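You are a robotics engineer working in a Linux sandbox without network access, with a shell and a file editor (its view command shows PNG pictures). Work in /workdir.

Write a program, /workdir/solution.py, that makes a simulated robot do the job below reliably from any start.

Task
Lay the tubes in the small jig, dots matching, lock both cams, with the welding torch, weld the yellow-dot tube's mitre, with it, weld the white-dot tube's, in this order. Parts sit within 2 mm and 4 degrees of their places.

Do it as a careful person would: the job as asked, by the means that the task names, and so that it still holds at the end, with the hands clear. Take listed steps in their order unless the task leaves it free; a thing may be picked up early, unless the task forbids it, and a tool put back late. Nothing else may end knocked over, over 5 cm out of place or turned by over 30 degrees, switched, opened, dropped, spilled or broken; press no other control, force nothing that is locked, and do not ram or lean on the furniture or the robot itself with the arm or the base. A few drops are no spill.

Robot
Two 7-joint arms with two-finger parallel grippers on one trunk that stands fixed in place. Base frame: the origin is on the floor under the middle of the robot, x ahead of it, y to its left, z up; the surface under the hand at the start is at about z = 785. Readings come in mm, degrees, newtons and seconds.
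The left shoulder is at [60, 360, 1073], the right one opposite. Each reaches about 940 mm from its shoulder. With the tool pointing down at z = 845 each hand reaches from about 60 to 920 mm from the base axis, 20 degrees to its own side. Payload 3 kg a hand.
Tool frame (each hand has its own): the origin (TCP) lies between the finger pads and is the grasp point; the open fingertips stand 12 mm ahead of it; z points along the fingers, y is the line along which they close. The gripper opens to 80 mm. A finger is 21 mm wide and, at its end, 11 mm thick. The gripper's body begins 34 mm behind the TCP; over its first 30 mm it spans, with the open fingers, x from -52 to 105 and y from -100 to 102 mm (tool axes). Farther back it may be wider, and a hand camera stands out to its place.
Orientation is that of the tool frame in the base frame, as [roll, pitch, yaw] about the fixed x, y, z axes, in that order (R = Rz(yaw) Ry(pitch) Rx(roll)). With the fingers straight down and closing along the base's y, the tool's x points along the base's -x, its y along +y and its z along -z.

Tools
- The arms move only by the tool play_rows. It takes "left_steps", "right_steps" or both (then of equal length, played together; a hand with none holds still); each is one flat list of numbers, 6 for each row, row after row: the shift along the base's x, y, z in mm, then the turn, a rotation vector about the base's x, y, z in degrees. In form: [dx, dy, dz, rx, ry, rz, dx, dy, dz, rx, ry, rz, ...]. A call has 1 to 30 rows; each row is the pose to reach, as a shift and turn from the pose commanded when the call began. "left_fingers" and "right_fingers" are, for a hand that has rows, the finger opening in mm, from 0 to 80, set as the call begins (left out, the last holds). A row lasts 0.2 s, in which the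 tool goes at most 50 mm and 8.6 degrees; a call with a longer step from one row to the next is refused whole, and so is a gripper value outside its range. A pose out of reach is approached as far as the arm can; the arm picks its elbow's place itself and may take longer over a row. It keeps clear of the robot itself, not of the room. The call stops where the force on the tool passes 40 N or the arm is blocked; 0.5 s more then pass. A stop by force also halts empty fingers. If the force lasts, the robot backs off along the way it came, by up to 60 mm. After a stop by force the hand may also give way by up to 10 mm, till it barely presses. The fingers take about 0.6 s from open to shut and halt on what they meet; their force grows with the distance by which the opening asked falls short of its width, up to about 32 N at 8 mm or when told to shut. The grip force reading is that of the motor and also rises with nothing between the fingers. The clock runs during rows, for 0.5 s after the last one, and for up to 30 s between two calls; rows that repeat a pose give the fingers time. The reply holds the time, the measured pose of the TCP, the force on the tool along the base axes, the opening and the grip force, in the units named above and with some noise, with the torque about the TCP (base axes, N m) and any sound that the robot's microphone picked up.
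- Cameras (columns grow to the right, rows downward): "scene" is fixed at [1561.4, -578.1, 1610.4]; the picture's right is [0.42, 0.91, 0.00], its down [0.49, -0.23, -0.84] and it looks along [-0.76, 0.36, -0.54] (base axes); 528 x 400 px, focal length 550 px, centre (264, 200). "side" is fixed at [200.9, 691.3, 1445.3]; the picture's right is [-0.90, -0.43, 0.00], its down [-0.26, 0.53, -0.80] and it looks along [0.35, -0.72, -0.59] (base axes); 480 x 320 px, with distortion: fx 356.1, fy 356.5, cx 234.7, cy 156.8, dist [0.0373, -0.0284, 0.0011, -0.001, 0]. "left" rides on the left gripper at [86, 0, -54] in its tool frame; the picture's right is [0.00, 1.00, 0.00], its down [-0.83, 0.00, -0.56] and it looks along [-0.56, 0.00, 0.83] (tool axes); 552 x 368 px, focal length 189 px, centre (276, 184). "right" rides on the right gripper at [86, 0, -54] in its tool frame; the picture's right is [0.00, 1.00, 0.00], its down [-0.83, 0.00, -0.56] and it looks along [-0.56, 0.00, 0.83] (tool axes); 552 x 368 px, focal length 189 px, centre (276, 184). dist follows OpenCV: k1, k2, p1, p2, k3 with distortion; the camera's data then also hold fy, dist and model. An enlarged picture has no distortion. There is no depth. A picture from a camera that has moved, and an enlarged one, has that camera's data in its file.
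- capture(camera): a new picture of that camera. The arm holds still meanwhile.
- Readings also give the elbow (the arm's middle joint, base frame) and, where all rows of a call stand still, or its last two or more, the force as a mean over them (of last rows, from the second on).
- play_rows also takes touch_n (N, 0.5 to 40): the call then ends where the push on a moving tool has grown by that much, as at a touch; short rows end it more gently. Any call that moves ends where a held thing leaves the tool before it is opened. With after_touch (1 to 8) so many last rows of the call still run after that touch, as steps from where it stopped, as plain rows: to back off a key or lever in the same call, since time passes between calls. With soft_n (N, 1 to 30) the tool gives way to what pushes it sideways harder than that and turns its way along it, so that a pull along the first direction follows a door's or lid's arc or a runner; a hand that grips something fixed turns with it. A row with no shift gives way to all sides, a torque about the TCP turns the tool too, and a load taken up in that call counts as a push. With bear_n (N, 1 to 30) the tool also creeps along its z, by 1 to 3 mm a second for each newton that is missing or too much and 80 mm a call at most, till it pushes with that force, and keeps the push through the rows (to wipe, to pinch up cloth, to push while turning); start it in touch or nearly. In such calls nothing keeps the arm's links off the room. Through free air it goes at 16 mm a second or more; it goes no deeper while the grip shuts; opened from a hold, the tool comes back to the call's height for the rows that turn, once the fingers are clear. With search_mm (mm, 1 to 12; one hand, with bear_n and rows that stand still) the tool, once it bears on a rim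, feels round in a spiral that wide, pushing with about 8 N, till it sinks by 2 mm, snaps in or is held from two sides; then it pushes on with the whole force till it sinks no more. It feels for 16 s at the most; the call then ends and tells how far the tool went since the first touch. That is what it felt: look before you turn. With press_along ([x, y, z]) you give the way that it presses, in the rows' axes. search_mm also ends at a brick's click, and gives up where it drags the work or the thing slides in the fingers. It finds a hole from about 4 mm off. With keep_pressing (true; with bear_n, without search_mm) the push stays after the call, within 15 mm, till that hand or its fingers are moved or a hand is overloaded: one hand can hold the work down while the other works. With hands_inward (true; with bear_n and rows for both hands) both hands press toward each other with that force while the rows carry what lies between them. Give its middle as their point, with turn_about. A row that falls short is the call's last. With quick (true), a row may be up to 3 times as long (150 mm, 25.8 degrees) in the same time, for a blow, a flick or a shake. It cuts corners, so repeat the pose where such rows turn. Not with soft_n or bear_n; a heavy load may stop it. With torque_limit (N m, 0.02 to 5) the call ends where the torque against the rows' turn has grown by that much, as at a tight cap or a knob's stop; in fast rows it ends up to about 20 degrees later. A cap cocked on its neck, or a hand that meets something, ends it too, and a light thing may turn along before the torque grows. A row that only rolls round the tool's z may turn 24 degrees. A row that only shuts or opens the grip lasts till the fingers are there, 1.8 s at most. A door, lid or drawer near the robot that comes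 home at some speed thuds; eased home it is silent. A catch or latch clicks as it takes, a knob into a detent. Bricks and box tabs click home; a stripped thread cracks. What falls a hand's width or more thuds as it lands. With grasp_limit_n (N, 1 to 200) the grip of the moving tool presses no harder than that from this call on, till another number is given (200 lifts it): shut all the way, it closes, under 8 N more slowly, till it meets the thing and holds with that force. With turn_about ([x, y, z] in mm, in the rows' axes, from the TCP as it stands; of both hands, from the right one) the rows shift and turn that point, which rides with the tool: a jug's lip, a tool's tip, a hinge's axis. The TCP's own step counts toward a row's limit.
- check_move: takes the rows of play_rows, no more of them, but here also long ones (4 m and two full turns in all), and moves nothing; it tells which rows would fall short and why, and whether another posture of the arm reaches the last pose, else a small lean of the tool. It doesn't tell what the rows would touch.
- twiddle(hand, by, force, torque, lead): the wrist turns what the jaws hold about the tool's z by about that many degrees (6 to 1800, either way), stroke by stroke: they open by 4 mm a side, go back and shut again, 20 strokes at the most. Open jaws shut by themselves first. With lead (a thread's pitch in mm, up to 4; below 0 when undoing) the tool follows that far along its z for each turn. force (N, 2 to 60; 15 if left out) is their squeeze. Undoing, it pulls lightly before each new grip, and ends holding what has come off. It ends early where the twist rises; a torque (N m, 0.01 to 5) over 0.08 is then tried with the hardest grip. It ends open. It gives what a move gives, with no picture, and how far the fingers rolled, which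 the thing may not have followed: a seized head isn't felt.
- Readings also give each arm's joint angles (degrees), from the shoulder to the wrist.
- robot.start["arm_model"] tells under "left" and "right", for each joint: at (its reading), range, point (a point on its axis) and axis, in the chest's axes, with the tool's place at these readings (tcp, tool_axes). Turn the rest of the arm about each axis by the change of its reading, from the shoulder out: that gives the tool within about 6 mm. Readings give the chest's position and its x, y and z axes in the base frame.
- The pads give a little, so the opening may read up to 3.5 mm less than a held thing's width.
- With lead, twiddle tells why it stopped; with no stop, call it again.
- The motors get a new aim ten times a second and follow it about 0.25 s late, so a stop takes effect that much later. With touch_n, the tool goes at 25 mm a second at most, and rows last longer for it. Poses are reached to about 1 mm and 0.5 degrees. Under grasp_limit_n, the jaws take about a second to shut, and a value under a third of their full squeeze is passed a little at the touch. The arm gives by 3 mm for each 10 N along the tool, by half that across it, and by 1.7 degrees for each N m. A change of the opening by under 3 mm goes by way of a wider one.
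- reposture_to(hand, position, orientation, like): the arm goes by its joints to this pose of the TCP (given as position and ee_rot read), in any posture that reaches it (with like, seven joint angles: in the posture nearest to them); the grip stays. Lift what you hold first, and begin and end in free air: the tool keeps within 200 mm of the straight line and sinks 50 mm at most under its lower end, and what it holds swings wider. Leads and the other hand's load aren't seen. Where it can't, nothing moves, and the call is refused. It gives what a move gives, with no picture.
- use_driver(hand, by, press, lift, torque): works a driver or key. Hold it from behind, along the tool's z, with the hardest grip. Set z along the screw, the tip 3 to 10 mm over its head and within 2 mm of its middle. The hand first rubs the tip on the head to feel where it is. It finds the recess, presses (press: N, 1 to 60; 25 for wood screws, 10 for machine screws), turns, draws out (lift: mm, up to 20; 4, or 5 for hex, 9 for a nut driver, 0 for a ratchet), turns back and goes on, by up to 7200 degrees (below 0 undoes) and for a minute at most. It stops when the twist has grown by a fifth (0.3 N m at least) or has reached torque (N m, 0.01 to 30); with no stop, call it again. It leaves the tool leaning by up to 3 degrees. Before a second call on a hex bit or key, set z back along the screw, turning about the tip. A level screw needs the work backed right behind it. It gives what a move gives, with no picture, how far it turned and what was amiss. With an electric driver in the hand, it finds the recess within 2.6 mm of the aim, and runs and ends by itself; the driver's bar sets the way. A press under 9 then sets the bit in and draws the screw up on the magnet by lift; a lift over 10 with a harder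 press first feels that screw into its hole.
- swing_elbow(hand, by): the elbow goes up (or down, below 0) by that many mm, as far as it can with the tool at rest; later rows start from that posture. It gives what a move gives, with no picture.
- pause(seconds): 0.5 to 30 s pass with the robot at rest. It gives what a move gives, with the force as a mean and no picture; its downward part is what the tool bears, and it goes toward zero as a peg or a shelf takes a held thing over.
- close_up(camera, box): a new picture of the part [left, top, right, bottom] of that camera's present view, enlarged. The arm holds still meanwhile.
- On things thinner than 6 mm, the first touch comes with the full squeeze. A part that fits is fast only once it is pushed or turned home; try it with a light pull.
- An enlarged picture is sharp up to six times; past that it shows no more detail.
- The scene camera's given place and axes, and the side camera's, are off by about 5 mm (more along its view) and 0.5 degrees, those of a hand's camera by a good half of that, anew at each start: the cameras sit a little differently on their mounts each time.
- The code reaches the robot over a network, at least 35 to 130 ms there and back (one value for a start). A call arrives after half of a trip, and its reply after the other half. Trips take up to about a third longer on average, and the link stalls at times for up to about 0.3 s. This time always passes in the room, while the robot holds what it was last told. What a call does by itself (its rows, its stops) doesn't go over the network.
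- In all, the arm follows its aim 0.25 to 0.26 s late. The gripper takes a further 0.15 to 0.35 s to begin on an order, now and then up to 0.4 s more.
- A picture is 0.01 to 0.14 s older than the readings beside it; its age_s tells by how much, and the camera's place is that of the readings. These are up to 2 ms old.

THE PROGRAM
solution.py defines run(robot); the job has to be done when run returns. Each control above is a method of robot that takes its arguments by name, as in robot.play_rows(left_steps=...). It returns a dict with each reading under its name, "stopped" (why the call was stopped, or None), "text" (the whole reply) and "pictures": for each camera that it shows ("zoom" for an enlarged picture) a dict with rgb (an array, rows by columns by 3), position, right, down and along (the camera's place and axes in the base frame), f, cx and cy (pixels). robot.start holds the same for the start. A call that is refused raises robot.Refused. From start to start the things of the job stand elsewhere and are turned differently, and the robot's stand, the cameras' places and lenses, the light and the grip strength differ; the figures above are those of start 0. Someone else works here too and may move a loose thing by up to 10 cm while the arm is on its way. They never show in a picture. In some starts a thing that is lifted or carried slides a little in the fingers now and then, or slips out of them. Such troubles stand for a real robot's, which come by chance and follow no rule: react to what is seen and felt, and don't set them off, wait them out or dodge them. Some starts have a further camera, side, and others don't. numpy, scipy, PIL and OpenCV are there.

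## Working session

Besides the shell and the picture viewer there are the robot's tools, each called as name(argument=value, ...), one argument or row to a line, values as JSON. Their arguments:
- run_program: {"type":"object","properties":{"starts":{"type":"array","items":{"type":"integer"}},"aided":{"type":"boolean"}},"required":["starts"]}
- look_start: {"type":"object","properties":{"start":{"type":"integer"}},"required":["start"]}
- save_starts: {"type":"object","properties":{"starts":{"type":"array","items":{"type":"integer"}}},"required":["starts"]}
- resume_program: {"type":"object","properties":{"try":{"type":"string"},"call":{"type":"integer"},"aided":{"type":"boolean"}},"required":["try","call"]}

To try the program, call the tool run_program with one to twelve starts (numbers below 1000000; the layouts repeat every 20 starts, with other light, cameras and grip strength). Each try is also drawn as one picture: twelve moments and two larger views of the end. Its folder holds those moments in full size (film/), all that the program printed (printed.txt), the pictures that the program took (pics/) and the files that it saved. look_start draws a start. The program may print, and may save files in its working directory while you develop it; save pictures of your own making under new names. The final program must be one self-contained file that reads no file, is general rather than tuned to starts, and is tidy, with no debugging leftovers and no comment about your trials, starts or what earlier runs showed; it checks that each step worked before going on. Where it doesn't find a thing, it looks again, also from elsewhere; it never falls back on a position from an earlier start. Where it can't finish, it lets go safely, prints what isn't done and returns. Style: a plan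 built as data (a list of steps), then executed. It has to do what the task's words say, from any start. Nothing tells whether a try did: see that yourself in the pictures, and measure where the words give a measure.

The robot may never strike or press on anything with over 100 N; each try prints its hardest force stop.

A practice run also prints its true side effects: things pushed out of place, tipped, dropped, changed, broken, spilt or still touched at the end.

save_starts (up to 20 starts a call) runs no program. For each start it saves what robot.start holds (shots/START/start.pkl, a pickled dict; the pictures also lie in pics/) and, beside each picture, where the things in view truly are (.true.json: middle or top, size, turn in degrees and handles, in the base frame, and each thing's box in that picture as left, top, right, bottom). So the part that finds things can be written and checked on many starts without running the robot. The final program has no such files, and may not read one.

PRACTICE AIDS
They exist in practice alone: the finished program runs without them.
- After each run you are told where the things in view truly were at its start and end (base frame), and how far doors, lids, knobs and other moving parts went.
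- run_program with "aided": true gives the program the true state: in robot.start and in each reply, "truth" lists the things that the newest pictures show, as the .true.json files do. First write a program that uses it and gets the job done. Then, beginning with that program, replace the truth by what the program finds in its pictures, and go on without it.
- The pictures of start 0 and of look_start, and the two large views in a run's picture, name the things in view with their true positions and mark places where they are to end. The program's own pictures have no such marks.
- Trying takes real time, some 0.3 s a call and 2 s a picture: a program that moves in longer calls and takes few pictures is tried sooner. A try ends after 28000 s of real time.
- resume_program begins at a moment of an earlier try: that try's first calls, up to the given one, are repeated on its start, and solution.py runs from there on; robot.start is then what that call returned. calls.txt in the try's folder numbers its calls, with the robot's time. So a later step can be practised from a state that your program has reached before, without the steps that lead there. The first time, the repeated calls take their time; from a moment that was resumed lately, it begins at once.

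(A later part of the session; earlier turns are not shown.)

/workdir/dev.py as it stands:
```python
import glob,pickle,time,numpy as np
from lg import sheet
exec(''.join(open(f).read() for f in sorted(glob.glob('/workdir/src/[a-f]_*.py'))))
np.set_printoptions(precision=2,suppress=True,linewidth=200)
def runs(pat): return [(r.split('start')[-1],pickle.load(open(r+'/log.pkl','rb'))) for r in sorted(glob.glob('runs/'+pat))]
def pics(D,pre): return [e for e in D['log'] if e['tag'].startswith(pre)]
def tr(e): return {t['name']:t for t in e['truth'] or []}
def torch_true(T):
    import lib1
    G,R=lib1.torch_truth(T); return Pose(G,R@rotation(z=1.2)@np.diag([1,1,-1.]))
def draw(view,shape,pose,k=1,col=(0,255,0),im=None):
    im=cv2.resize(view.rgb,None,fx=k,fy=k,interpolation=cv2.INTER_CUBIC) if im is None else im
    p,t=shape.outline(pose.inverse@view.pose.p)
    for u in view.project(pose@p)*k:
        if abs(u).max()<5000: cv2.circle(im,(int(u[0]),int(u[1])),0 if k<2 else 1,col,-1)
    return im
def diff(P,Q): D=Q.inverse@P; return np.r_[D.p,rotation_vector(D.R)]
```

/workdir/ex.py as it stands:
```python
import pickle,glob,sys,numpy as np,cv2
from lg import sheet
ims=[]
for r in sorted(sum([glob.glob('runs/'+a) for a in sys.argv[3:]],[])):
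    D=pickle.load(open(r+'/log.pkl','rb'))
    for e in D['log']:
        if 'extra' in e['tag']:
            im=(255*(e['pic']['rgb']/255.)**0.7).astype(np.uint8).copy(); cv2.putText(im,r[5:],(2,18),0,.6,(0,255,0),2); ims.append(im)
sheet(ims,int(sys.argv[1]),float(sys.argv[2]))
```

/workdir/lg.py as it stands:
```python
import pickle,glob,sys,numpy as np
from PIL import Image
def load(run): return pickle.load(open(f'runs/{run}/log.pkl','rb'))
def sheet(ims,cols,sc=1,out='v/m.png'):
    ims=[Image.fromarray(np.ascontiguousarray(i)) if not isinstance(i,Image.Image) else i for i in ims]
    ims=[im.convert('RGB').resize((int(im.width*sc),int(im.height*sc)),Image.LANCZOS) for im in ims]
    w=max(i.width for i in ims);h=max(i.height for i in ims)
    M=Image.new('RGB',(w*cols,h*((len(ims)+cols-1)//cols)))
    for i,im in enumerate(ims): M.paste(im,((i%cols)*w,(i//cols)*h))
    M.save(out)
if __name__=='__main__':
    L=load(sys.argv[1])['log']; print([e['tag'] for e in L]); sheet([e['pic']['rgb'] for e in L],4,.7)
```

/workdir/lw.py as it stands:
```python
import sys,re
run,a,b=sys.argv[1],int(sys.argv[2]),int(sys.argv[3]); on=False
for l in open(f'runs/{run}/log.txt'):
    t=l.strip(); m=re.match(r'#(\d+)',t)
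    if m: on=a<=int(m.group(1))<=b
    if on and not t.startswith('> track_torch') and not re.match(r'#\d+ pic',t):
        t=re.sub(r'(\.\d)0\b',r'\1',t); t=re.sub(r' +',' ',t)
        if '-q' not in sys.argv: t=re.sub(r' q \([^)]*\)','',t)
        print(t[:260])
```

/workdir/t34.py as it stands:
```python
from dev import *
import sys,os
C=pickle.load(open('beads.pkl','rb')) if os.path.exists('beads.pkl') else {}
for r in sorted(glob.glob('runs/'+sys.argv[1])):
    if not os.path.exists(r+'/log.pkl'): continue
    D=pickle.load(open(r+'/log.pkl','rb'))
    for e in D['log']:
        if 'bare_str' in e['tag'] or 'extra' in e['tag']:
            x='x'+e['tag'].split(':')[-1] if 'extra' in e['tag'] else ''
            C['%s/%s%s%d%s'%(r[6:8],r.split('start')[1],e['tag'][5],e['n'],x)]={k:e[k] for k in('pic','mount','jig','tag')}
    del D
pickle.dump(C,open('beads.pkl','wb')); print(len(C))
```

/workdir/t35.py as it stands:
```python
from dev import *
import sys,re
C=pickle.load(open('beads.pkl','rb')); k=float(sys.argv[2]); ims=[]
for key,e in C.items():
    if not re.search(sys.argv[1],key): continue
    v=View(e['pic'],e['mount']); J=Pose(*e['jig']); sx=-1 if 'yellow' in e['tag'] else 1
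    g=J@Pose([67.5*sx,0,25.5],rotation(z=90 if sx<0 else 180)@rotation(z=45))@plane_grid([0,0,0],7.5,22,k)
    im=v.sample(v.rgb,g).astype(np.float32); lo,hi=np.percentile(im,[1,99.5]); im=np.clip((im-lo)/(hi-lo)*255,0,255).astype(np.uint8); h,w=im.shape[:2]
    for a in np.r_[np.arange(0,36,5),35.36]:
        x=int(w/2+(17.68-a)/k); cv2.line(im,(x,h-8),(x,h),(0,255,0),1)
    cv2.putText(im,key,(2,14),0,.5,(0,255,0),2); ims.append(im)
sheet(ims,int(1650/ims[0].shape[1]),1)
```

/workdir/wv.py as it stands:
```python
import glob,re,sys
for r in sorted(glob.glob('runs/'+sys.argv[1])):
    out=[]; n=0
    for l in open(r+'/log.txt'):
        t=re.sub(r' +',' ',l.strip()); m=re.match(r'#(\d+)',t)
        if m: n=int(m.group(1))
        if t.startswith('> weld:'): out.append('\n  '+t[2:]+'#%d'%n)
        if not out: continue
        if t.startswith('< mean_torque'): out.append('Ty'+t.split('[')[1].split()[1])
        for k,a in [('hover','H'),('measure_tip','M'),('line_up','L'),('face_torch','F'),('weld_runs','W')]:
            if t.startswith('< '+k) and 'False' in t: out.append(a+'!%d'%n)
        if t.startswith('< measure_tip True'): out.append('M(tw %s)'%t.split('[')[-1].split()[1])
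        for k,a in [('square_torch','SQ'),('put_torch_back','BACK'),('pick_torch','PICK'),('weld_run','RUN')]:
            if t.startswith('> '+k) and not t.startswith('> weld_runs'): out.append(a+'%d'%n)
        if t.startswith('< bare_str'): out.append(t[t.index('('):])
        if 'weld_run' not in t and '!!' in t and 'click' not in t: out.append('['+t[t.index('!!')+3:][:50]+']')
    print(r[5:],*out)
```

run_program(
  starts=[343,346,350,351,353,355,357,358,340,342],
)

```text
start 343: the program ran to its end; ended at 503 s after 296 calls; force stops 0; side effects: none; picture: runs/076_start343/film.png
truly, at the start (base frame, mm): mitred bar middle [680.0, 133.0, 797.0], turned -114.0 degrees; yellow-dot tube middle [576.0, 53.0, 797.0], turned -177.0 degrees; white-dot tube middle [631.0, 307.0, 797.0], turned -77.0 degrees; welding torch middle [641.0, -416.0, 801.0], turned -4.0 degrees; yellow cam lever middle [610.0, -40.0, 811.0], turned to 90.0 degrees (shut 0.0, open 90.0); torch trigger middle [652.0, -396.0, 802.0], turned to -0.0 degrees (shut 0.0, open 8.0); white cam lever middle [720.0, -40.0, 811.0], turned to 90.0 degrees (shut 0.0, open 90.0); gas nozzle middle [519.0, -531.0, 800.0], turned -4.0 degrees; butt joint plate middle [814.0, 290.0, 787.0], turned -90.0 degrees; angle bracket middle [837.0, -150.0, 804.0], turned -90.0 degrees; fillet base plate middle [820.0, -150.0, 787.0], turned -90.0 degrees
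truly, at the end (base frame, mm): mitred bar middle [665.0, -188.0, 807.0], turned -90.0 degrees; yellow-dot tube middle [598.0, -130.0, 807.0], turned -90.0 degrees; white-dot tube middle [732.0, -130.0, 807.0], turned -90.0 degrees; welding torch middle [644.0, -415.0, 802.0], turned -2.0 degrees; gas nozzle middle [526.0, -535.0, 801.0], turned -2.0 degrees; torch trigger middle [654.0, -396.0, 802.0], turned to -0.0 degrees (shut 0.0, open 8.0); butt joint plate middle [814.0, 290.0, 787.0], turned -90.0 degrees; box section offcut middle [880.0, 492.0, 812.0], turned 0.0 degrees; butt joint plate middle [866.0, 290.0, 787.0], turned -90.0 degrees
truly, parts that move: yellow cam lever turns from 0 (shut) to 90 (open) degrees: 90 at the start, -0 to 90 on the way, 0 at the end; torch trigger turns from 0 (shut) to 8 (open) degrees: -0 at the start, -0 to -0 on the way, -0 at the end; white cam lever turns from 0 (shut) to 90 (open) degrees: 90 at the start, -0 to 90 on the way, 0 at the end; near clamp arm turns from 0 (shut) to 85 (open) degrees: 1.3 at the start, 1.3 to 1.3 on the way, 1.3 at the end; near clamp handle turns from 0 (shut) to 60 (open) degrees: -0 at the start, -0 to -0 on the way, -0 at the end; first ram pusher slides from 0 (shut) to 25 (open) mm: 21.7 at the start, 21.7 to 21.7 on the way, 21.7 at the end
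The job is done.

start 346: the program ran to its end; ended at 499 s after 285 calls; force stops 0; side effects: none; picture: runs/076_start346/film.png
truly, at the start (base frame, mm): mitred bar middle [616.0, 75.0, 797.0], turned -74.0 degrees; yellow-dot tube middle [667.0, 166.0, 797.0], turned 17.0 degrees; white-dot tube middle [632.0, 292.0, 797.0], turned -43.0 degrees; welding torch middle [627.0, -468.0, 801.0], turned 0.0 degrees; butt joint plate middle [814.0, 290.0, 787.0], turned -90.0 degrees; yellow cam lever middle [610.0, -40.0, 811.0], turned to 90.0 degrees (shut 0.0, open 90.0); butt joint plate middle [866.0, 290.0, 787.0], turned -90.0 degrees; channel offcut middle [860.0, 56.0, 810.0], turned -92.0 degrees; white cam lever middle [720.0, -40.0, 811.0], turned to 90.0 degrees (shut 0.0, open 90.0); channel offcut middle [860.0, -21.0, 810.0], turned -90.0 degrees; torch trigger middle [636.0, -448.0, 802.0], turned to -0.0 degrees (shut 0.0, open 8.0); angle bracket middle [837.0, -150.0, 804.0], turned -90.0 degrees; fillet base plate middle [820.0, -150.0, 787.0], turned -90.0 degrees
truly, at the end (base frame, mm): mitred bar middle [665.0, -188.0, 807.0], turned -90.0 degrees; yellow-dot tube middle [598.0, -130.0, 807.0], turned -90.0 degrees; white-dot tube middle [732.0, -130.0, 807.0], turned -90.0 degrees; welding torch middle [631.0, -467.0, 802.0], turned 4.0 degrees; torch trigger middle [639.0, -446.0, 802.0], turned to -0.0 degrees (shut 0.0, open 8.0); gas nozzle middle [527.0, -599.0, 802.0], turned 4.0 degrees; butt joint plate middle [814.0, 290.0, 787.0], turned -90.0 degrees; box section offcut middle [880.0, 492.0, 812.0], turned 0.0 degrees; butt joint plate middle [866.0, 290.0, 787.0], turned -90.0 degrees
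truly, parts that move: yellow cam lever turns from 0 (shut) to 90 (open) degrees: 90 at the start, -0 to 90 on the way, -0 at the end; white cam lever turns from 0 (shut) to 90 (open) degrees: 90 at the start, 0.7 to 90 on the way, 0.7 at the end; torch trigger turns from 0 (shut) to 8 (open) degrees: -0 at the start, -0 to -0 on the way, -0 at the end; near clamp arm turns from 0 (shut) to 85 (open) degrees: 1.3 at the start, 1.3 to 1.3 on the way, 1.3 at the end; near clamp handle turns from 0 (shut) to 60 (open) degrees: -0 at the start, -0 to -0 on the way, -0 at the end; first ram pusher slides from 0 (shut) to 25 (open) mm: 21.7 at the start, 21.7 to 21.7 on the way, 21.7 at the end
The job is done.

start 350: the program ran to its end; ended at 487 s after 268 calls; force stops 0; side effects: none; picture: runs/076_start350/film.png
truly, at the start (base frame, mm): mitred bar middle [603.0, 272.0, 797.0], turned 104.0 degrees; yellow-dot tube middle [582.0, 437.0, 797.0], turned -164.0 degrees; white-dot tube middle [591.0, 357.0, 797.0], turned -170.0 degrees; welding torch middle [631.0, -313.0, 802.0], turned 3.0 degrees; torch trigger middle [640.0, -292.0, 802.0], turned to -0.0 degrees (shut 0.0, open 8.0); angle bracket middle [837.0, 0.0, 804.0], turned -90.0 degrees; yellow cam lever middle [610.0, 110.0, 811.0], turned to 90.0 degrees (shut 0.0, open 90.0); fillet base plate middle [820.0, 0.0, 787.0], turned -90.0 degrees; white cam lever middle [720.0, 110.0, 811.0], turned to 90.0 degrees (shut 0.0, open 90.0); near clamp arm middle [1019.0, -231.0, 900.0], turned to 1.3 degrees (shut 0.0, open 85.0); gas nozzle middle [524.0, -441.0, 800.0], turned 3.0 degrees; channel offcut middle [860.0, 129.0, 810.0], turned -90.0 degrees; near clamp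 handle middle [1051.0, -231.0, 950.0], turned to -0.0 degrees (shut 0.0, open 60.0)
truly, at the end (base frame, mm): mitred bar middle [665.0, -38.0, 807.0], turned -90.0 degrees; yellow-dot tube middle [598.0, 20.0, 807.0], turned -90.0 degrees; white-dot tube middle [732.0, 20.0, 807.0], turned -90.0 degrees; welding torch middle [636.0, -313.0, 802.0], turned 7.0 degrees; gas nozzle middle [538.0, -450.0, 802.0], turned 7.0 degrees; torch trigger middle [642.0, -292.0, 802.0], turned to -0.0 degrees (shut 0.0, open 8.0); butt joint plate middle [814.0, 440.0, 787.0], turned -90.0 degrees; yellow cam lever middle [598.0, 122.0, 811.0], turned to 0.2 degrees (shut 0.0, open 90.0); butt joint plate middle [866.0, 440.0, 787.0], turned -90.0 degrees; earth magnet middle [540.0, -813.0, 816.0], turned -90.0 degrees; white cam lever middle [733.0, 122.0, 811.0], turned to 0.0 degrees (shut 0.0, open 90.0); wire speed dial middle [766.0, -824.0, 1004.0], turned to 120.0 degrees (shut 0.0, open 240.0)
truly, parts that move: torch trigger turns from 0 (shut) to 8 (open) degrees: -0 at the start, -0 to -0 on the way, -0 at the end; yellow cam lever turns from 0 (shut) to 90 (open) degrees: 90 at the start, 0.2 to 90 on the way, 0.2 at the end; white cam lever turns from 0 (shut) to 90 (open) degrees: 90 at the start, -0 to 90 on the way, 0 at the end; near clamp arm turns from 0 (shut) to 85 (open) degrees: 1.3 at the start, 1.3 to 1.3 on the way, 1.3 at the end; near clamp handle turns from 0 (shut) to 60 (open) degrees: -0 at the start, -0 to -0 on the way, -0 at the end; wire speed dial turns from 0 (shut) to 240 (open) degrees: 120 at the start, 120 to 120 on the way, 120 at the end; first ram pusher slides from 0 (shut) to 25 (open) mm: 21.7 at the start, 21.7 to 21.7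 on the way, 21.7 at the end
The job is done.

start 351: the program ran to its end; ended at 526 s after 288 calls; force stops 0; side effects: none; picture: runs/076_start351/film.png
truly, at the start (base frame, mm): mitred bar middle [487.0, 61.0, 797.0], turned -85.0 degrees; yellow-dot tube middle [488.0, 260.0, 797.0], turned 162.0 degrees; white-dot tube middle [457.0, 171.0, 797.0], turned -161.0 degrees; welding torch middle [478.0, -424.0, 802.0], turned 1.0 degrees; angle bracket middle [687.0, -150.0, 804.0], turned -90.0 degrees; fillet base plate middle [670.0, -150.0, 787.0], turned -90.0 degrees; white cam lever middle [570.0, -40.0, 811.0], turned to 90.0 degrees (shut 0.0, open 90.0); near frame rail middle [846.0, -108.0, 869.0], turned -90.0 degrees; channel offcut middle [710.0, -21.0, 810.0], turned -90.0 degrees; yellow cam lever middle [460.0, -40.0, 811.0], turned to 90.0 degrees (shut 0.0, open 90.0); butt joint plate middle [664.0, 290.0, 787.0], turned -90.0 degrees; torch trigger middle [487.0, -404.0, 802.0], turned to -0.0 degrees (shut 0.0, open 8.0); channel offcut middle [710.0, 56.0, 810.0], turned -92.0 degrees; near clamp arm middle [869.0, -381.0, 900.0], turned to 1.3 degrees (shut 0.0, open 85.0); near clamp handle middle [901.0, -381.0, 950.0], turned to -0.0 degrees (shut 0.0, open 60.0); butt joint plate middle [716.0, 290.0, 787.0], turned -90.0 degrees
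truly, at the end (base frame, mm): mitred bar middle [515.0, -188.0, 807.0], turned -90.0 degrees; yellow-dot tube middle [448.0, -130.0, 807.0], turned -90.0 degrees; white-dot tube middle [582.0, -130.0, 807.0], turned -90.0 degrees; welding torch middle [480.0, -425.0, 802.0], turned 2.0 degrees; torch trigger middle [489.0, -404.0, 802.0], turned to -0.0 degrees (shut 0.0, open 8.0); box section offcut middle [730.0, 492.0, 812.0], turned 0.0 degrees; gas nozzle middle [370.0, -551.0, 802.0], turned 2.0 degrees; butt joint plate middle [664.0, 290.0, 787.0], turned -90.0 degrees; torch cable middle [813.0, -475.0, 852.0]; butt joint plate middle [716.0, 290.0, 787.0], turned -90.0 degrees; near clamp arm middle [869.0, -381.0, 900.0], turned to 1.3 degrees (shut 0.0, open 85.0); square tube middle [864.0, 462.0, 865.0], turned 0.0 degrees; near clamp handle middle [901.0, -381.0, 950.0], turned to -0.0 degrees (shut 0.0, open 60.0); first ram pusher middle [852.0, -566.0, 877.0], slid to 21.7 (shut 0.0, open 25.0); square tube middle [867.0, 483.0, 865.0], turned 0.0 degrees; square tube middle [870.0, 504.0, 865.0], turned 0.0 degrees
truly, parts that move: white cam lever turns from 0 (shut) to 90 (open) degrees: 90 at the start, 0.7 to 90 on the way, 0.7 at the end; yellow cam lever turns from 0 (shut) to 90 (open) degrees: 90 at the start, -0 to 90 on the way, -0 at the end; torch trigger turns from 0 (shut) to 8 (open) degrees: -0 at the start, -0 to -0 on the way, -0 at the end; near clamp arm turns from 0 (shut) to 85 (open) degrees: 1.3 at the start, 1.3 to 1.3 on the way, 1.3 at the end; near clamp handle turns from 0 (shut) to 60 (open) degrees: -0 at the start, -0 to -0 on the way, -0 at the end; first ram pusher slides from 0 (shut) to 25 (open) mm: 21.7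 at the start, 21.7 to 21.7 on the way, 21.7 at the end
The job is done.

start 353: the program ran to its end; ended at 528 s after 307 calls; force stops 0; side effects: none; picture: runs/076_start353/film.png
truly, at the start (base frame, mm): mitred bar middle [474.0, 243.0, 797.0], turned -85.0 degrees; yellow-dot tube middle [541.0, 296.0, 797.0], turned 5.0 degrees; white-dot tube middle [489.0, 378.0, 797.0], turned 31.0 degrees; welding torch middle [533.0, -293.0, 801.0], turned -1.0 degrees; torch trigger middle [543.0, -273.0, 802.0], turned to -0.0 degrees (shut 0.0, open 8.0); yellow cam lever middle [510.0, 110.0, 811.0], turned to 90.0 degrees (shut 0.0, open 90.0); angle bracket middle [737.0, 0.0, 804.0], turned -90.0 degrees; near clamp handle middle [951.0, -231.0, 950.0], turned to -0.0 degrees (shut 0.0, open 60.0); near clamp arm middle [919.0, -231.0, 900.0], turned to 1.3 degrees (shut 0.0, open 85.0); fillet base plate middle [720.0, 0.0, 787.0], turned -90.0 degrees; white cam lever middle [620.0, 110.0, 811.0], turned to 90.0 degrees (shut 0.0, open 90.0); torch cable middle [904.0, -282.0, 861.0]; near frame rail middle [896.0, 42.0, 869.0], turned -90.0 degrees; channel offcut middle [760.0, 129.0, 810.0], turned -90.0 degrees
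truly, at the end (base frame, mm): mitred bar middle [565.0, -38.0, 807.0], turned -90.0 degrees; yellow-dot tube middle [498.0, 20.0, 807.0], turned -90.0 degrees; white-dot tube middle [632.0, 20.0, 807.0], turned -90.0 degrees; welding torch middle [537.0, -294.0, 802.0], turned 4.0 degrees; gas nozzle middle [431.0, -425.0, 802.0], turned 4.0 degrees; torch trigger middle [545.0, -273.0, 802.0], turned to -0.0 degrees (shut 0.0, open 8.0); butt joint plate middle [714.0, 440.0, 787.0], turned -90.0 degrees; butt joint plate middle [766.0, 440.0, 787.0], turned -90.0 degrees; tube offcut middle [788.0, -570.0, 800.0], turned -35.0 degrees; channel offcut middle [760.0, 206.0, 810.0], turned -92.0 degrees; first ram pusher middle [902.0, -416.0, 877.0], slid to 21.7 (shut 0.0, open 25.0); yellow cam lever middle [498.0, 122.0, 811.0], turned to 0.0 degrees (shut 0.0, open 90.0); tube offcut middle [785.0, -640.0, 800.0], turned -25.0 degrees; wire speed dial middle [666.0, -824.0, 1004.0], turned to 120.0 degrees (shut 0.0, open 240.0); white cam lever middle [632.0, 122.0, 811.0], turned to 0.7 degrees (shut 0.0, open 90.0); wire feed button middle [652.0, -830.0, 938.0], slid to -0.0 (shut 0.0, open 3.0)
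truly, parts that move: torch trigger turns from 0 (shut) to 8 (open) degrees: -0 at the start, -0 to -0 on the way, -0 at the end; yellow cam lever turns from 0 (shut) to 90 (open) degrees: 90 at the start, -0 to 90 on the way, 0 at the end; near clamp handle turns from 0 (shut) to 60 (open) degrees: -0 at the start, -0 to -0 on the way, -0 at the end; near clamp arm turns from 0 (shut) to 85 (open) degrees: 1.3 at the start, 1.3 to 1.3 on the way, 1.3 at the end; white cam lever turns from 0 (shut) to 90 (open) degrees: 90 at the start, 0.7 to 90 on the way, 0.7 at the end; first ram pusher slides from 0 (shut) to 25 (open) mm: 21.7 at the start, 21.7 to 21.7 on the way, 21.7 at the end; wire speed dial turns from 0 (shut) to 240 (open) degrees: 120 at the start, 120 to 120 on the way, 120 at the end; wire feed button slides from 0 (shut) to 3 (open) mm: -0 at the start, -0 to -0 on the way, -0 at the end
The job is done.

start 355: the program ran to its end; ended at 512 s after 288 calls; force stops 0; side effects: none; picture: runs/076_start355/film.png
truly, at the start (base frame, mm): mitred bar middle [541.0, 216.0, 797.0], turned 117.0 degrees; yellow-dot tube middle [632.0, 310.0, 797.0], turned -172.0 degrees; white-dot tube middle [550.0, 415.0, 797.0], turned -38.0 degrees; welding torch middle [585.0, -348.0, 801.0], turned 2.0 degrees; torch trigger middle [594.0, -328.0, 801.0], turned to -0.0 degrees (shut 0.0, open 8.0); angle bracket middle [787.0, -50.0, 804.0], turned -90.0 degrees; fillet base plate middle [770.0, -50.0, 787.0], turned -90.0 degrees; white cam lever middle [670.0, 60.0, 811.0], turned to 90.0 degrees (shut 0.0, open 90.0); yellow cam lever middle [560.0, 60.0, 811.0], turned to 90.0 degrees (shut 0.0, open 90.0); near clamp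 handle middle [1001.0, -281.0, 950.0], turned to -0.0 degrees (shut 0.0, open 60.0); near clamp arm middle [969.0, -281.0, 900.0], turned to 1.3 degrees (shut 0.0, open 85.0)
truly, at the end (base frame, mm): mitred bar middle [615.0, -88.0, 807.0], turned -90.0 degrees; yellow-dot tube middle [548.0, -30.0, 807.0], turned -90.0 degrees; white-dot tube middle [682.0, -30.0, 807.0], turned -90.0 degrees; welding torch middle [590.0, -348.0, 802.0], turned 8.0 degrees; gas nozzle middle [494.0, -485.0, 801.0], turned 8.0 degrees; torch trigger middle [597.0, -327.0, 802.0], turned to -0.0 degrees (shut 0.0, open 8.0); butt joint plate middle [764.0, 390.0, 787.0], turned -90.0 degrees; butt joint plate middle [816.0, 390.0, 787.0], turned -90.0 degrees; box section offcut middle [830.0, 592.0, 812.0], turned 0.0 degrees; tube offcut middle [838.0, -620.0, 800.0], turned -35.0 degrees; yellow cam lever middle [548.0, 72.0, 811.0], turned to -0.0 degrees (shut 0.0, open 90.0); first ram pusher middle [952.0, -466.0, 877.0], slid to 21.7 (shut 0.0, open 25.0)
truly, parts that move: torch trigger turns from 0 (shut) to 8 (open) degrees: -0 at the start, -0 to -0 on the way, -0 at the end; white cam lever turns from 0 (shut) to 90 (open) degrees: 90 at the start, 0.1 to 90 on the way, 0.1 at the end; yellow cam lever turns from 0 (shut) to 90 (open) degrees: 90 at the start, -0 to 90 on the way, -0 at the end; near clamp handle turns from 0 (shut) to 60 (open) degrees: -0 at the start, -0 to -0 on the way, -0 at the end; near clamp arm turns from 0 (shut) to 85 (open) degrees: 1.3 at the start, 1.3 to 1.3 on the way, 1.3 at the end; first ram pusher slides from 0 (shut) to 25 (open) mm: 21.7 at the start, 21.7 to 21.7 on the way, 21.7 at the end
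The job is done.

start 357: the program ran to its end; ended at 487 s after 275 calls; force stops 0; side effects: none; picture: runs/076_start357/film.png
truly, at the start (base frame, mm): mitred bar middle [505.0, 98.0, 797.0], turned -82.0 degrees; yellow-dot tube middle [491.0, 266.0, 797.0], turned 175.0 degrees; white-dot tube middle [581.0, 184.0, 797.0], turned -165.0 degrees; welding torch middle [487.0, -435.0, 801.0], turned -1.0 degrees; torch trigger middle [497.0, -415.0, 801.0], turned to -0.0 degrees (shut 0.0, open 8.0); angle bracket middle [687.0, -150.0, 804.0], turned -90.0 degrees; fillet base plate middle [670.0, -150.0, 787.0], turned -90.0 degrees; white cam lever middle [570.0, -40.0, 811.0], turned to 90.0 degrees (shut 0.0, open 90.0); near clamp arm middle [869.0, -381.0, 900.0], turned to 1.3 degrees (shut 0.0, open 85.0); butt joint plate middle [664.0, 290.0, 787.0], turned -90.0 degrees; near clamp handle middle [901.0, -381.0, 950.0], turned to -0.0 degrees (shut 0.0, open 60.0); yellow cam lever middle [460.0, -40.0, 811.0], turned to 90.0 degrees (shut 0.0, open 90.0); butt joint plate middle [716.0, 290.0, 787.0], turned -90.0 degrees; near frame rail middle [846.0, -108.0, 869.0], turned -90.0 degrees; channel offcut middle [710.0, -21.0, 810.0], turned -90.0 degrees; torch cable middle [851.0, -449.0, 859.0]
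truly, at the end (base frame, mm): mitred bar middle [515.0, -188.0, 807.0], turned -90.0 degrees; yellow-dot tube middle [448.0, -130.0, 807.0], turned -90.0 degrees; white-dot tube middle [582.0, -130.0, 807.0], turned -90.0 degrees; welding torch middle [490.0, -434.0, 802.0], turned 3.0 degrees; torch trigger middle [499.0, -414.0, 802.0], turned to -0.0 degrees (shut 0.0, open 8.0); box section offcut middle [730.0, 492.0, 812.0], turned 0.0 degrees; gas nozzle middle [384.0, -564.0, 801.0], turned 3.0 degrees; butt joint plate middle [664.0, 290.0, 787.0], turned -90.0 degrees; butt joint plate middle [716.0, 290.0, 787.0], turned -90.0 degrees; torch cable middle [836.0, -428.0, 858.0]; near clamp arm middle [869.0, -381.0, 900.0], turned to 1.3 degrees (shut 0.0, open 85.0); square tube middle [864.0, 462.0, 865.0], turned 0.0 degrees; square tube middle [867.0, 483.0, 865.0], turned 0.0 degrees; near clamp handle middle [901.0, -381.0, 950.0], turned to -0.0 degrees (shut 0.0, open 60.0); first ram pusher middle [852.0, -566.0, 877.0], slid to 21.7 (shut 0.0, open 25.0); square tube middle [870.0, 504.0, 865.0], turned 0.0 degrees
truly, parts that move: torch trigger turns from 0 (shut) to 8 (open) degrees: -0 at the start, -0 to -0 on the way, -0 at the end; white cam lever turns from 0 (shut) to 90 (open) degrees: 90 at the start, 0.8 to 90 on the way, 0.8 at the end; near clamp arm turns from 0 (shut) to 85 (open) degrees: 1.3 at the start, 1.3 to 1.3 on the way, 1.3 at the end; near clamp handle turns from 0 (shut) to 60 (open) degrees: -0 at the start, -0 to -0 on the way, -0 at the end; yellow cam lever turns from 0 (shut) to 90 (open) degrees: 90 at the start, -0 to 90 on the way, 0 at the end; first ram pusher slides from 0 (shut) to 25 (open) mm: 21.7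 at the start, 21.7 to 21.7 on the way, 21.7 at the end
The job is done.

start 358: the program ran to its end; ended at 477 s after 275 calls; force stops 0; side effects: none; picture: runs/076_start358/film.png
truly, at the start (base frame, mm): mitred bar middle [538.0, 239.0, 797.0], turned -99.0 degrees; yellow-dot tube middle [559.0, 307.0, 797.0], turned 4.0 degrees; white-dot tube middle [510.0, 414.0, 797.0], turned 170.0 degrees; welding torch middle [539.0, -290.0, 802.0], turned -2.0 degrees; near clamp handle middle [951.0, -231.0, 950.0], turned to -0.0 degrees (shut 0.0, open 60.0); angle bracket middle [737.0, 0.0, 804.0], turned -90.0 degrees; near clamp arm middle [919.0, -231.0, 900.0], turned to 1.3 degrees (shut 0.0, open 85.0); fillet base plate middle [720.0, 0.0, 787.0], turned -90.0 degrees; near frame rail middle [896.0, 42.0, 869.0], turned -90.0 degrees; white cam lever middle [620.0, 110.0, 811.0], turned to 90.0 degrees (shut 0.0, open 90.0); torch trigger middle [549.0, -271.0, 802.0], turned to -0.0 degrees (shut 0.0, open 8.0); channel offcut middle [760.0, 129.0, 810.0], turned -90.0 degrees; torch cable middle [895.0, -297.0, 857.0]; yellow cam lever middle [510.0, 110.0, 811.0], turned to 90.0 degrees (shut 0.0, open 90.0)
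truly, at the end (base frame, mm): mitred bar middle [565.0, -38.0, 807.0], turned -90.0 degrees; yellow-dot tube middle [498.0, 20.0, 807.0], turned -90.0 degrees; white-dot tube middle [632.0, 20.0, 807.0], turned -90.0 degrees; welding torch middle [541.0, -288.0, 802.0], turned 1.0 degrees; gas nozzle middle [428.0, -412.0, 802.0], turned 1.0 degrees; torch trigger middle [551.0, -268.0, 802.0], turned to -0.0 degrees (shut 0.0, open 8.0); butt joint plate middle [714.0, 440.0, 787.0], turned -90.0 degrees; butt joint plate middle [766.0, 440.0, 787.0], turned -90.0 degrees; tube offcut middle [788.0, -570.0, 800.0], turned -35.0 degrees; box section offcut middle [780.0, 642.0, 812.0], turned 0.0 degrees; channel offcut middle [760.0, 206.0, 810.0], turned -92.0 degrees; yellow cam lever middle [498.0, 122.0, 811.0], turned to 0.3 degrees (shut 0.0, open 90.0); first ram pusher middle [902.0, -416.0, 877.0], slid to 21.7 (shut 0.0, open 25.0); tube offcut middle [785.0, -640.0, 800.0], turned -25.0 degrees; wire speed dial middle [666.0, -824.0, 1004.0], turned to 120.0 degrees (shut 0.0, open 240.0); white cam lever middle [633.0, 122.0, 811.0], turned to -0.0 degrees (shut 0.0, open 90.0)
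truly, parts that move: near clamp handle turns from 0 (shut) to 60 (open) degrees: -0 at the start, -0 to -0 on the way, -0 at the end; near clamp arm turns from 0 (shut) to 85 (open) degrees: 1.3 at the start, 1.3 to 1.3 on the way, 1.3 at the end; white cam lever turns from 0 (shut) to 90 (open) degrees: 90 at the start, -0 to 90 on the way, -0 at the end; torch trigger turns from 0 (shut) to 8 (open) degrees: -0 at the start, -0 to -0 on the way, -0 at the end; yellow cam lever turns from 0 (shut) to 90 (open) degrees: 90 at the start, 0.3 to 90 on the way, 0.3 at the end; first ram pusher slides from 0 (shut) to 25 (open) mm: 21.7 at the start, 21.7 to 21.7 on the way, 21.7 at the end; wire speed dial turns from 0 (shut) to 240 (open) degrees: 120 at the start, 120 to 120 on the way, 120 at the end; spool door catch turns from 0 (shut) to 90 (open) degrees: -0 at the start, -0 to -0 on the way, -0 at the end
The job is done.

start 340: the program ran to its end; ended at 539 s after 296 calls; force stops 0; side effects: none; picture: runs/076_start340/film.png
truly, at the start (base frame, mm): mitred bar middle [576.0, 131.0, 797.0], turned 91.0 degrees; yellow-dot tube middle [558.0, 191.0, 797.0], turned -5.0 degrees; white-dot tube middle [537.0, 298.0, 797.0], turned 149.0 degrees; welding torch middle [583.0, -399.0, 801.0], turned -1.0 degrees; torch trigger middle [593.0, -380.0, 801.0], turned to -0.0 degrees (shut 0.0, open 8.0); yellow cam lever middle [560.0, 10.0, 811.0], turned to 90.0 degrees (shut 0.0, open 90.0); white cam lever middle [670.0, 10.0, 811.0], turned to 90.0 degrees (shut 0.0, open 90.0); butt joint plate middle [764.0, 340.0, 787.0], turned -90.0 degrees; angle bracket middle [787.0, -100.0, 804.0], turned -90.0 degrees; fillet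 base plate middle [770.0, -100.0, 787.0], turned -90.0 degrees; channel offcut middle [810.0, 106.0, 810.0], turned -92.0 degrees; butt joint plate middle [816.0, 340.0, 787.0], turned -90.0 degrees; channel offcut middle [810.0, 29.0, 810.0], turned -90.0 degrees
truly, at the end (base frame, mm): mitred bar middle [615.0, -138.0, 807.0], turned -90.0 degrees; yellow-dot tube middle [548.0, -80.0, 807.0], turned -90.0 degrees; white-dot tube middle [682.0, -80.0, 807.0], turned -90.0 degrees; welding torch middle [585.0, -401.0, 802.0], turned 2.0 degrees; torch trigger middle [594.0, -381.0, 802.0], turned to -0.0 degrees (shut 0.0, open 8.0); gas nozzle middle [475.0, -528.0, 802.0], turned 2.0 degrees; butt joint plate middle [764.0, 340.0, 787.0], turned -90.0 degrees; box section offcut middle [830.0, 542.0, 812.0], turned 0.0 degrees; butt joint plate middle [816.0, 340.0, 787.0], turned -90.0 degrees; torch cable middle [936.0, -378.0, 857.0]
truly, parts that move: torch trigger turns from 0 (shut) to 8 (open) degrees: -0 at the start, -0 to -0 on the way, -0 at the end; yellow cam lever turns from 0 (shut) to 90 (open) degrees: 90 at the start, 2 to 90 on the way, 2 at the end; white cam lever turns from 0 (shut) to 90 (open) degrees: 90 at the start, -0 to 90 on the way, 0 at the end; near clamp arm turns from 0 (shut) to 85 (open) degrees: 1.3 at the start, 1.3 to 1.3 on the way, 1.3 at the end; near clamp handle turns from 0 (shut) to 60 (open) degrees: -0 at the start, -0 to -0 on the way, -0 at the end; first ram pusher slides from 0 (shut) to 25 (open) mm: 21.7 at the start, 21.7 to 21.7 on the way, 21.7 at the end
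The job is done.

start 342: the program ran to its end; ended at 856 s after 482 calls; force stops 0; side effects: none; picture: runs/076_start342/film.png
truly, at the start (base frame, mm): mitred bar middle [501.0, 124.0, 797.0], turned 60.0 degrees; yellow-dot tube middle [414.0, 231.0, 797.0], turned -156.0 degrees; white-dot tube middle [556.0, 271.0, 797.0], turned -43.0 degrees; welding torch middle [498.0, -421.0, 801.0], turned -4.0 degrees; butt joint plate middle [664.0, 290.0, 787.0], turned -90.0 degrees; butt joint plate middle [716.0, 290.0, 787.0], turned -90.0 degrees; box section offcut middle [730.0, 492.0, 812.0], turned 0.0 degrees; angle bracket middle [687.0, -150.0, 804.0], turned -90.0 degrees; white cam lever middle [570.0, -40.0, 811.0], turned to 90.0 degrees (shut 0.0, open 90.0); fillet base plate middle [670.0, -150.0, 787.0], turned -90.0 degrees; square tube middle [864.0, 462.0, 865.0], turned 0.0 degrees; torch trigger middle [509.0, -402.0, 802.0], turned to -0.0 degrees (shut 0.0, open 8.0); yellow cam lever middle [460.0, -40.0, 811.0], turned to 90.0 degrees (shut 0.0, open 90.0); channel offcut middle [710.0, 56.0, 810.0], turned -92.0 degrees; square tube middle [867.0, 483.0, 865.0], turned 0.0 degrees; channel offcut middle [710.0, -21.0, 810.0], turned -90.0 degrees
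truly, at the end (base frame, mm): mitred bar middle [515.0, -188.0, 807.0], turned -90.0 degrees; yellow-dot tube middle [448.0, -130.0, 807.0], turned -90.0 degrees; white-dot tube middle [582.0, -130.0, 807.0], turned -90.0 degrees; welding torch middle [489.0, -430.0, 802.0], turned -1.0 degrees; torch trigger middle [499.0, -411.0, 802.0], turned to -0.0 degrees (shut 0.0, open 8.0); box section offcut middle [730.0, 492.0, 812.0], turned 0.0 degrees; gas nozzle middle [372.0, -551.0, 802.0], turned -1.0 degrees; torch cable middle [797.0, -461.0, 848.0]; butt joint plate middle [664.0, 290.0, 787.0], turned -90.0 degrees; butt joint plate middle [716.0, 290.0, 787.0], turned -90.0 degrees; near clamp arm middle [869.0, -381.0, 900.0], turned to 1.3 degrees (shut 0.0, open 85.0); square tube middle [864.0, 462.0, 865.0], turned 0.0 degrees; square tube middle [867.0, 483.0, 865.0], turned 0.0 degrees; near clamp handle middle [901.0, -381.0, 950.0], turned to -0.0 degrees (shut 0.0, open 60.0); first ram pusher middle [852.0, -566.0, 877.0], slid to 21.7 (shut 0.0, open 25.0); square tube middle [870.0, 504.0, 865.0], turned 0.0 degrees
truly, parts that move: white cam lever turns from 0 (shut) to 90 (open) degrees: 90 at the start, 1 to 90 on the way, 1 at the end; torch trigger turns from 0 (shut) to 8 (open) degrees: -0 at the start, -0 to -0 on the way, -0 at the end; yellow cam lever turns from 0 (shut) to 90 (open) degrees: 90 at the start, -0 to 90 on the way, -0 at the end; near clamp arm turns from 0 (shut) to 85 (open) degrees: 1.3 at the start, 1.3 to 1.3 on the way, 1.3 at the end; near clamp handle turns from 0 (shut) to 60 (open) degrees: -0 at the start, -0 to -0 on the way, -0 at the end; first ram pusher slides from 0 (shut) to 25 (open) mm: 21.7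 at the start, 21.7 to 21.7 on the way, 21.7 at the end
The job is done.
```

```bash
cd /workdir; cp main.py solution.py; python wv.py '076*'; python ex.py 4 0.85 '076*'
```

```text
076_start340 
  weld:yellow#150 Ty-0.03 M(tw 0.9) RUN187 RUN202 () 
  weld:white#212 Ty-0.02 M(tw 0.8) RUN246 RUN267 () BACK277 [stopped in row 26 (right hand): the force on the t]
076_start342 
  weld:yellow#276 Ty-0.07 Ty-0.05 M(tw 2.2) RUN321 RUN327 () 
  weld:white#337 Ty-0.14 Ty-0.06 M(tw -1.7) RUN379 L!382 ((28.50 33.30)) Ty-0.16 Ty-0.09 Ty-0.04 M(tw 2.1) RUN453 () BACK463
076_start343 
  weld:yellow#140 Ty-0.1 Ty-0.06 M(tw 2.6) RUN191 RUN200 () 
  weld:white#210 Ty-0.09 Ty-0.07 M(tw 1.8) RUN258 RUN267 () BACK277
076_start346 
  weld:yellow#140 Ty-0.02 M(tw 1.1) RUN180 RUN195 () 
  weld:white#208 Ty-0.01 Ty-0.04 M(tw 0.6) RUN250 RUN256 () BACK266
076_start350 
  weld:yellow#140 Ty-0.06 M(tw -3.1) RUN174 RUN180 () 
  weld:white#190 Ty-0.03 M(tw -3.5) RUN224 RUN239 () BACK249
076_start351 
  weld:yellow#163 Ty-0.07 M(tw 3.2) RUN200 RUN212 () 
  weld:white#222 Ty-0.06 M(tw 0.2) RUN253 RUN259 () BACK269
076_start353 
  weld:yellow#148 Ty-0.09 Ty-0.03 Ty-0.05 M(tw -4.8) RUN204 RUN219 () 
  weld:white#232 Ty-0.02 M(tw -4.8) RUN269 RUN278 () BACK288
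076_start355 
  weld:yellow#144 Ty-0.02 Ty-0.04 M(tw 0.5) RUN192 RUN198 () 
  weld:white#208 Ty0. Ty-0.03 M(tw -0.) RUN253 RUN259 () BACK269
076_start357 
  weld:yellow#142 Ty-0.06 M(tw -0.6) RUN173 RUN188 () 
  weld:white#198 Ty-0.01 Ty-0.04 M(tw -1.4) RUN240 RUN246 () BACK256 [left hand out of reach, approached as far as the a]
076_start358 
  weld:yellow#141 Ty-0.03 M(tw 2.8) RUN178 RUN187 () 
  weld:white#197 Ty-0.04 M(tw 2.1) RUN237 RUN246 () BACK256
```

View /workdir/v/m.png

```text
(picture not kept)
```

```bash
cd /workdir; cmp main.py solution.py && echo clean-solution; python lw.py 076_start342 337 385 | cut -c1-230 | grep -v "^> mean\|^> track" | head -90
```

```text
clean-solution
#337 630.2 play (l 7 (447.0 -6.3 1052.4) F (0.4 0.0 -0.2) T [ 0.04 0.03 -0.03] gap 70.4)
< bare_stretches:yellow ()
< weld:yellow None
> weld:white
> take_torch
< take_torch None
> hover:white
< track_torch False tip in hand [274.25 -79.62 -15.74] <[18.5 0.5 -3. ] [ -0.1 -2.9 -179. ]>
> better_stance:white
< better_stance:white [12. 44. 2.]
#340 635.1 play (r 15 (720.4 -152.5 1109.6) F (-0.1 -0.2 -6.0) T [ 0. -0.13 0.27] gap 34.8)
< track_torch True tip in hand [274.27 -79.58 -15.62] <[18.5 0.5 -2.9] [ -0.1 -2.8 -179. ]>
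< mean_torque [ 0.06 -0.14 0.27]
< track_torch True tip in hand [274.3 -79.53 -15.31] <[18.5 0.5 -2.9] [ -0.1 -2.8 -179. ]>
> better_stance:white
< better_stance:white [10.21 42.61 5.03]
#351 645.2 play (r 3 (729.4 -170.4 1104.3) F (0.1 0.3 -6.7) T [ 0.07 -0.08 0.23] gap 34.8)
< track_torch True tip in hand [274.3 -79.52 -15.32] <[18.5 0.5 -2.9] [ -0.1 -2.8 -179. ]>
< mean_torque [ 0.04 -0.06 0.21]
< track_torch True tip in hand [274.3 -79.52 -15.25] <[18.5 0.5 -2.9] [ -0.1 -2.8 -179. ]>
< hover:white True
> measure_tip
#362 657.2 play (l 12 (451.3 -101.4 1079.0) F (-0.1 -0.5 -1.1) T [-0.02 -0.01 -0.04] gap 70.4)
#365 661.5 play (l 13 (595.1 -32.4 1076.8) F (0.1 0.4 1.1) T [ 0. -0.01 0.01] gap 70.4)
< track_torch True tip in hand [274.32 -79.49 -15.13] <[18.5 0.5 -2.9] [ -0.1 -2.7 -178.9]>
< measure_tip True tip in hand [273.94 -77.59 -10.38] <[17.4 0.6 -2.7] [ -0.1 -1.7 -178.5]>
> weld_runs:white
#370 667.1 play (r 7 (742.1 -186.4 1075.5) F (-0.4 0.7 -6.5) T [ 0.01 -0.09 0.18] gap 34.8)
> face_torch
#371 668.9 play (l 6 (671.9 66.4 1056.0) F (0.2 0.1 -0.2) T [-0. -0.01 0.02] gap 70.4)
#372 671.7 repo (l 0 (672.7 67.0 1055.7) F (-0.1 -0.5 -1.3) T [-0.01 -0. -0.03] gap 70.4)
#373 674.3 play (l 10 (702.3 -141.2 1048.5) F (0.9 1.3 0.0) T [-0.03 0.02 0. ] gap 70.4)
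< face_torch True
#374 676.9 play (l 10 (708.1 -189.9 1045.1) F (0.7 0.1 0.4) T [ 0.01 -0.01 -0.01] gap 70.4)
> line_up:white
< track_torch True tip in hand [273.93 -77.61 -10.3 ] <[17.4 0.6 -2.7] [ -0.1 -1.7 -178.5]>
#377 681.0 play (l 11 (708.9 -189.8 1036.3) F (-0.6 0.2 0.3) T [-0.01 -0.04 0.03] gap 70.4) (r 11 (742.5 -186.5 1065.0) F (-0.3 -0.5 -7.0) T [ 0.04 -0.09 0.16] gap 34.8)
< track_torch True tip in hand [273.94 -77.61 -10.26] <[17.4 0.6 -2.7] [ -0.1 -1.7 -178.5]>
< line_up:white True
> weld_run:white
#380 688.8 play (l 30 (685.4 -166.4 1035.9) F (0.7 -0.4 0.1) T [-0.02 0.01 -0.04] gap 70.4) (r 30 (718.2 -162.3 1065.0) F (0.0 -0.5 -6.3) T [ 0.07 -0.09 0.15] gap 34.9) !! heard: click
< weld_run:white None
> line_up:white
< track_torch False tip in hand [281.44 -78.61 -8.31] <[25.2 0.7 -2.3] [ -0. -1.3 -178.8]>
< line_up:white False
#383 691.0 play (l 2 (687.9 -165.8 1033.9) F (0.7 0.7 -0.1) T [-0.04 -0. 0. ] gap 70.4)
> back_away
#384 694.6 play (l 15 (651.5 90.9 1042.2) F (0.2 0.3 -0.2) T [ 0.01 -0.01 0.01] gap 70.4)
#385 695.6 play (l 2 (651.4 90.8 1042.2) F (-0.8 0.8 0.3) T [ 0.01 -0.01 -0. ] gap 70.4)
```

```bash
cd /workdir; grep -n "^> \|^ > \|!!" runs/076_start342/log.txt | sed -e 's/ q ([^)]*)//' | cut -c1-200 | awk -F: '$1<520' | grep -v "> mean\|> track" | head -70; python t34.py '076*' >/dev/null; python t35.py '^76/342|^76/340|^76/358y' 0.06
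```

```text
1:> find_jig
6: > calibrate
20:> clear_jig
23:> measure_jig
24: > calibrate
36:> lay:red
37: > find_part:red
50: > lay_from:red
61: > find_part:red
74: > lay_from:red
109:> lay:yellow
110: > find_part:yellow
112: > lay_from:yellow
145:> lay:white
146: > find_part:white
148: > lay_from:white
162:   #99 182.80 play (l 21 (572.10 -7.80 871.30) F (-0.40 -0.40 -0.60) T [-0.05  0.05 -0.  ] gap 0.10) !! stopped in row 16 (left hand): the held thing left the tool; the commanded pose is now the m
173: > find_part:white
185: > rearrange:white
191:   #117 231.40 play (l 10 (497.80 131.50 808.00) F (-0.40 -1.70 0.90) T [-0.01 -0.13  0.01] gap 24.90) !! stopped in row 10 (left hand): the force on the tool changed by as much as was asked; the 
203:   #125 244.10 play (l 7 (494.50 150.00 820.90) F (-0.60 0.80 0.70) T [ 0.   -0.03 -0.01] gap 0.10) !! stopped in row 7 (left hand): the force on the tool changed by as much as was asked; the comm
208: > find_part:white
220: > lay_from:white
236:   #148 289.60 play (l 21 (498.00 117.60 870.90) F (-0.20 -1.10 -0.20) T [-0.07  0.05  0.01] gap 0.00) !! stopped in row 8 (left hand): the held thing left the tool; the commanded pose is now the 
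247: > find_part:white
260: > rearrange:white
266:   #167 337.10 play (l 10 (495.50 120.80 809.50) F (-0.10 0.70 1.00) T [-0.03 -0.09  0.01] gap 24.30) !! stopped in row 10 (left hand): the force on the tool changed by as much as was asked; the c
278:   #175 349.80 play (l 8 (494.60 139.30 821.00) F (-0.40 0.40 0.90) T [-0.02  0.   -0.02] gap 0.10) !! stopped in row 8 (left hand): the force on the tool changed by as much as was asked; the comm
283: > find_part:white
295: > lay_from:white
311:   #198 396.80 play (l 21 (538.60 -4.20 869.20) F (-0.30 -0.30 -0.40) T [-0.03  0.04  0.02] gap 0.30) !! stopped in row 14 (left hand): the held thing left the tool; the commanded pose is now the 
322: > find_part:white
333: > lay_from:white
366:> restore_parts
367: > stray_parts
381:> lock:yellow
396:> lock:white
411:> check_parts
412: > stray_parts
427:> take_torch
428: > pick_torch
445:> weld:yellow
446: > take_torch
448: > hover:yellow
475: > measure_tip
484: > weld_runs:yellow
506:   #322 602.10 play (l 30 (568.70 -175.10 1040.00) F (0.10 0.20 0.60) T [ 0.01 -0.   -0.  ] gap 70.40) (r 30 (596.60 -173.90 1065.30) F (-0.20 0.00 -6.70) T [ 0.06 -0.01  0.26] gap 34.80 q (-19 20
518:   #328 611.70 play (l 11 (568.00 -176.00 1038.30) F (0.00 -1.20 0.40) T [-0.02 -0.01 -0.04] gap 70.40) (r 11 (597.90 -174.40 1065.80) F (0.50 -0.30 -6.80) T [ 0.05 -0.02  0.23] gap 34.80 q (-19 2/workdir/t35.py:8: RuntimeWarning: invalid value encountered in divide
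  im=v.sample(v.rgb,g).astype(np.float32); lo,hi=np.percentile(im,[1,99.5]); im=np.clip((im-lo)/(hi-lo)*255,0,255).astype(np.uint8); h,w=im.shape[:2]
/workdir/t35.py:8: RuntimeWarning: invalid value encountered in cast
  im=v.sample(v.rgb,g).astype(np.float32); lo,hi=np.percentile(im,[1,99.5]); im=np.clip((im-lo)/(hi-lo)*255,0,255).astype(np.uint8); h,w=im.shape[:2]
```

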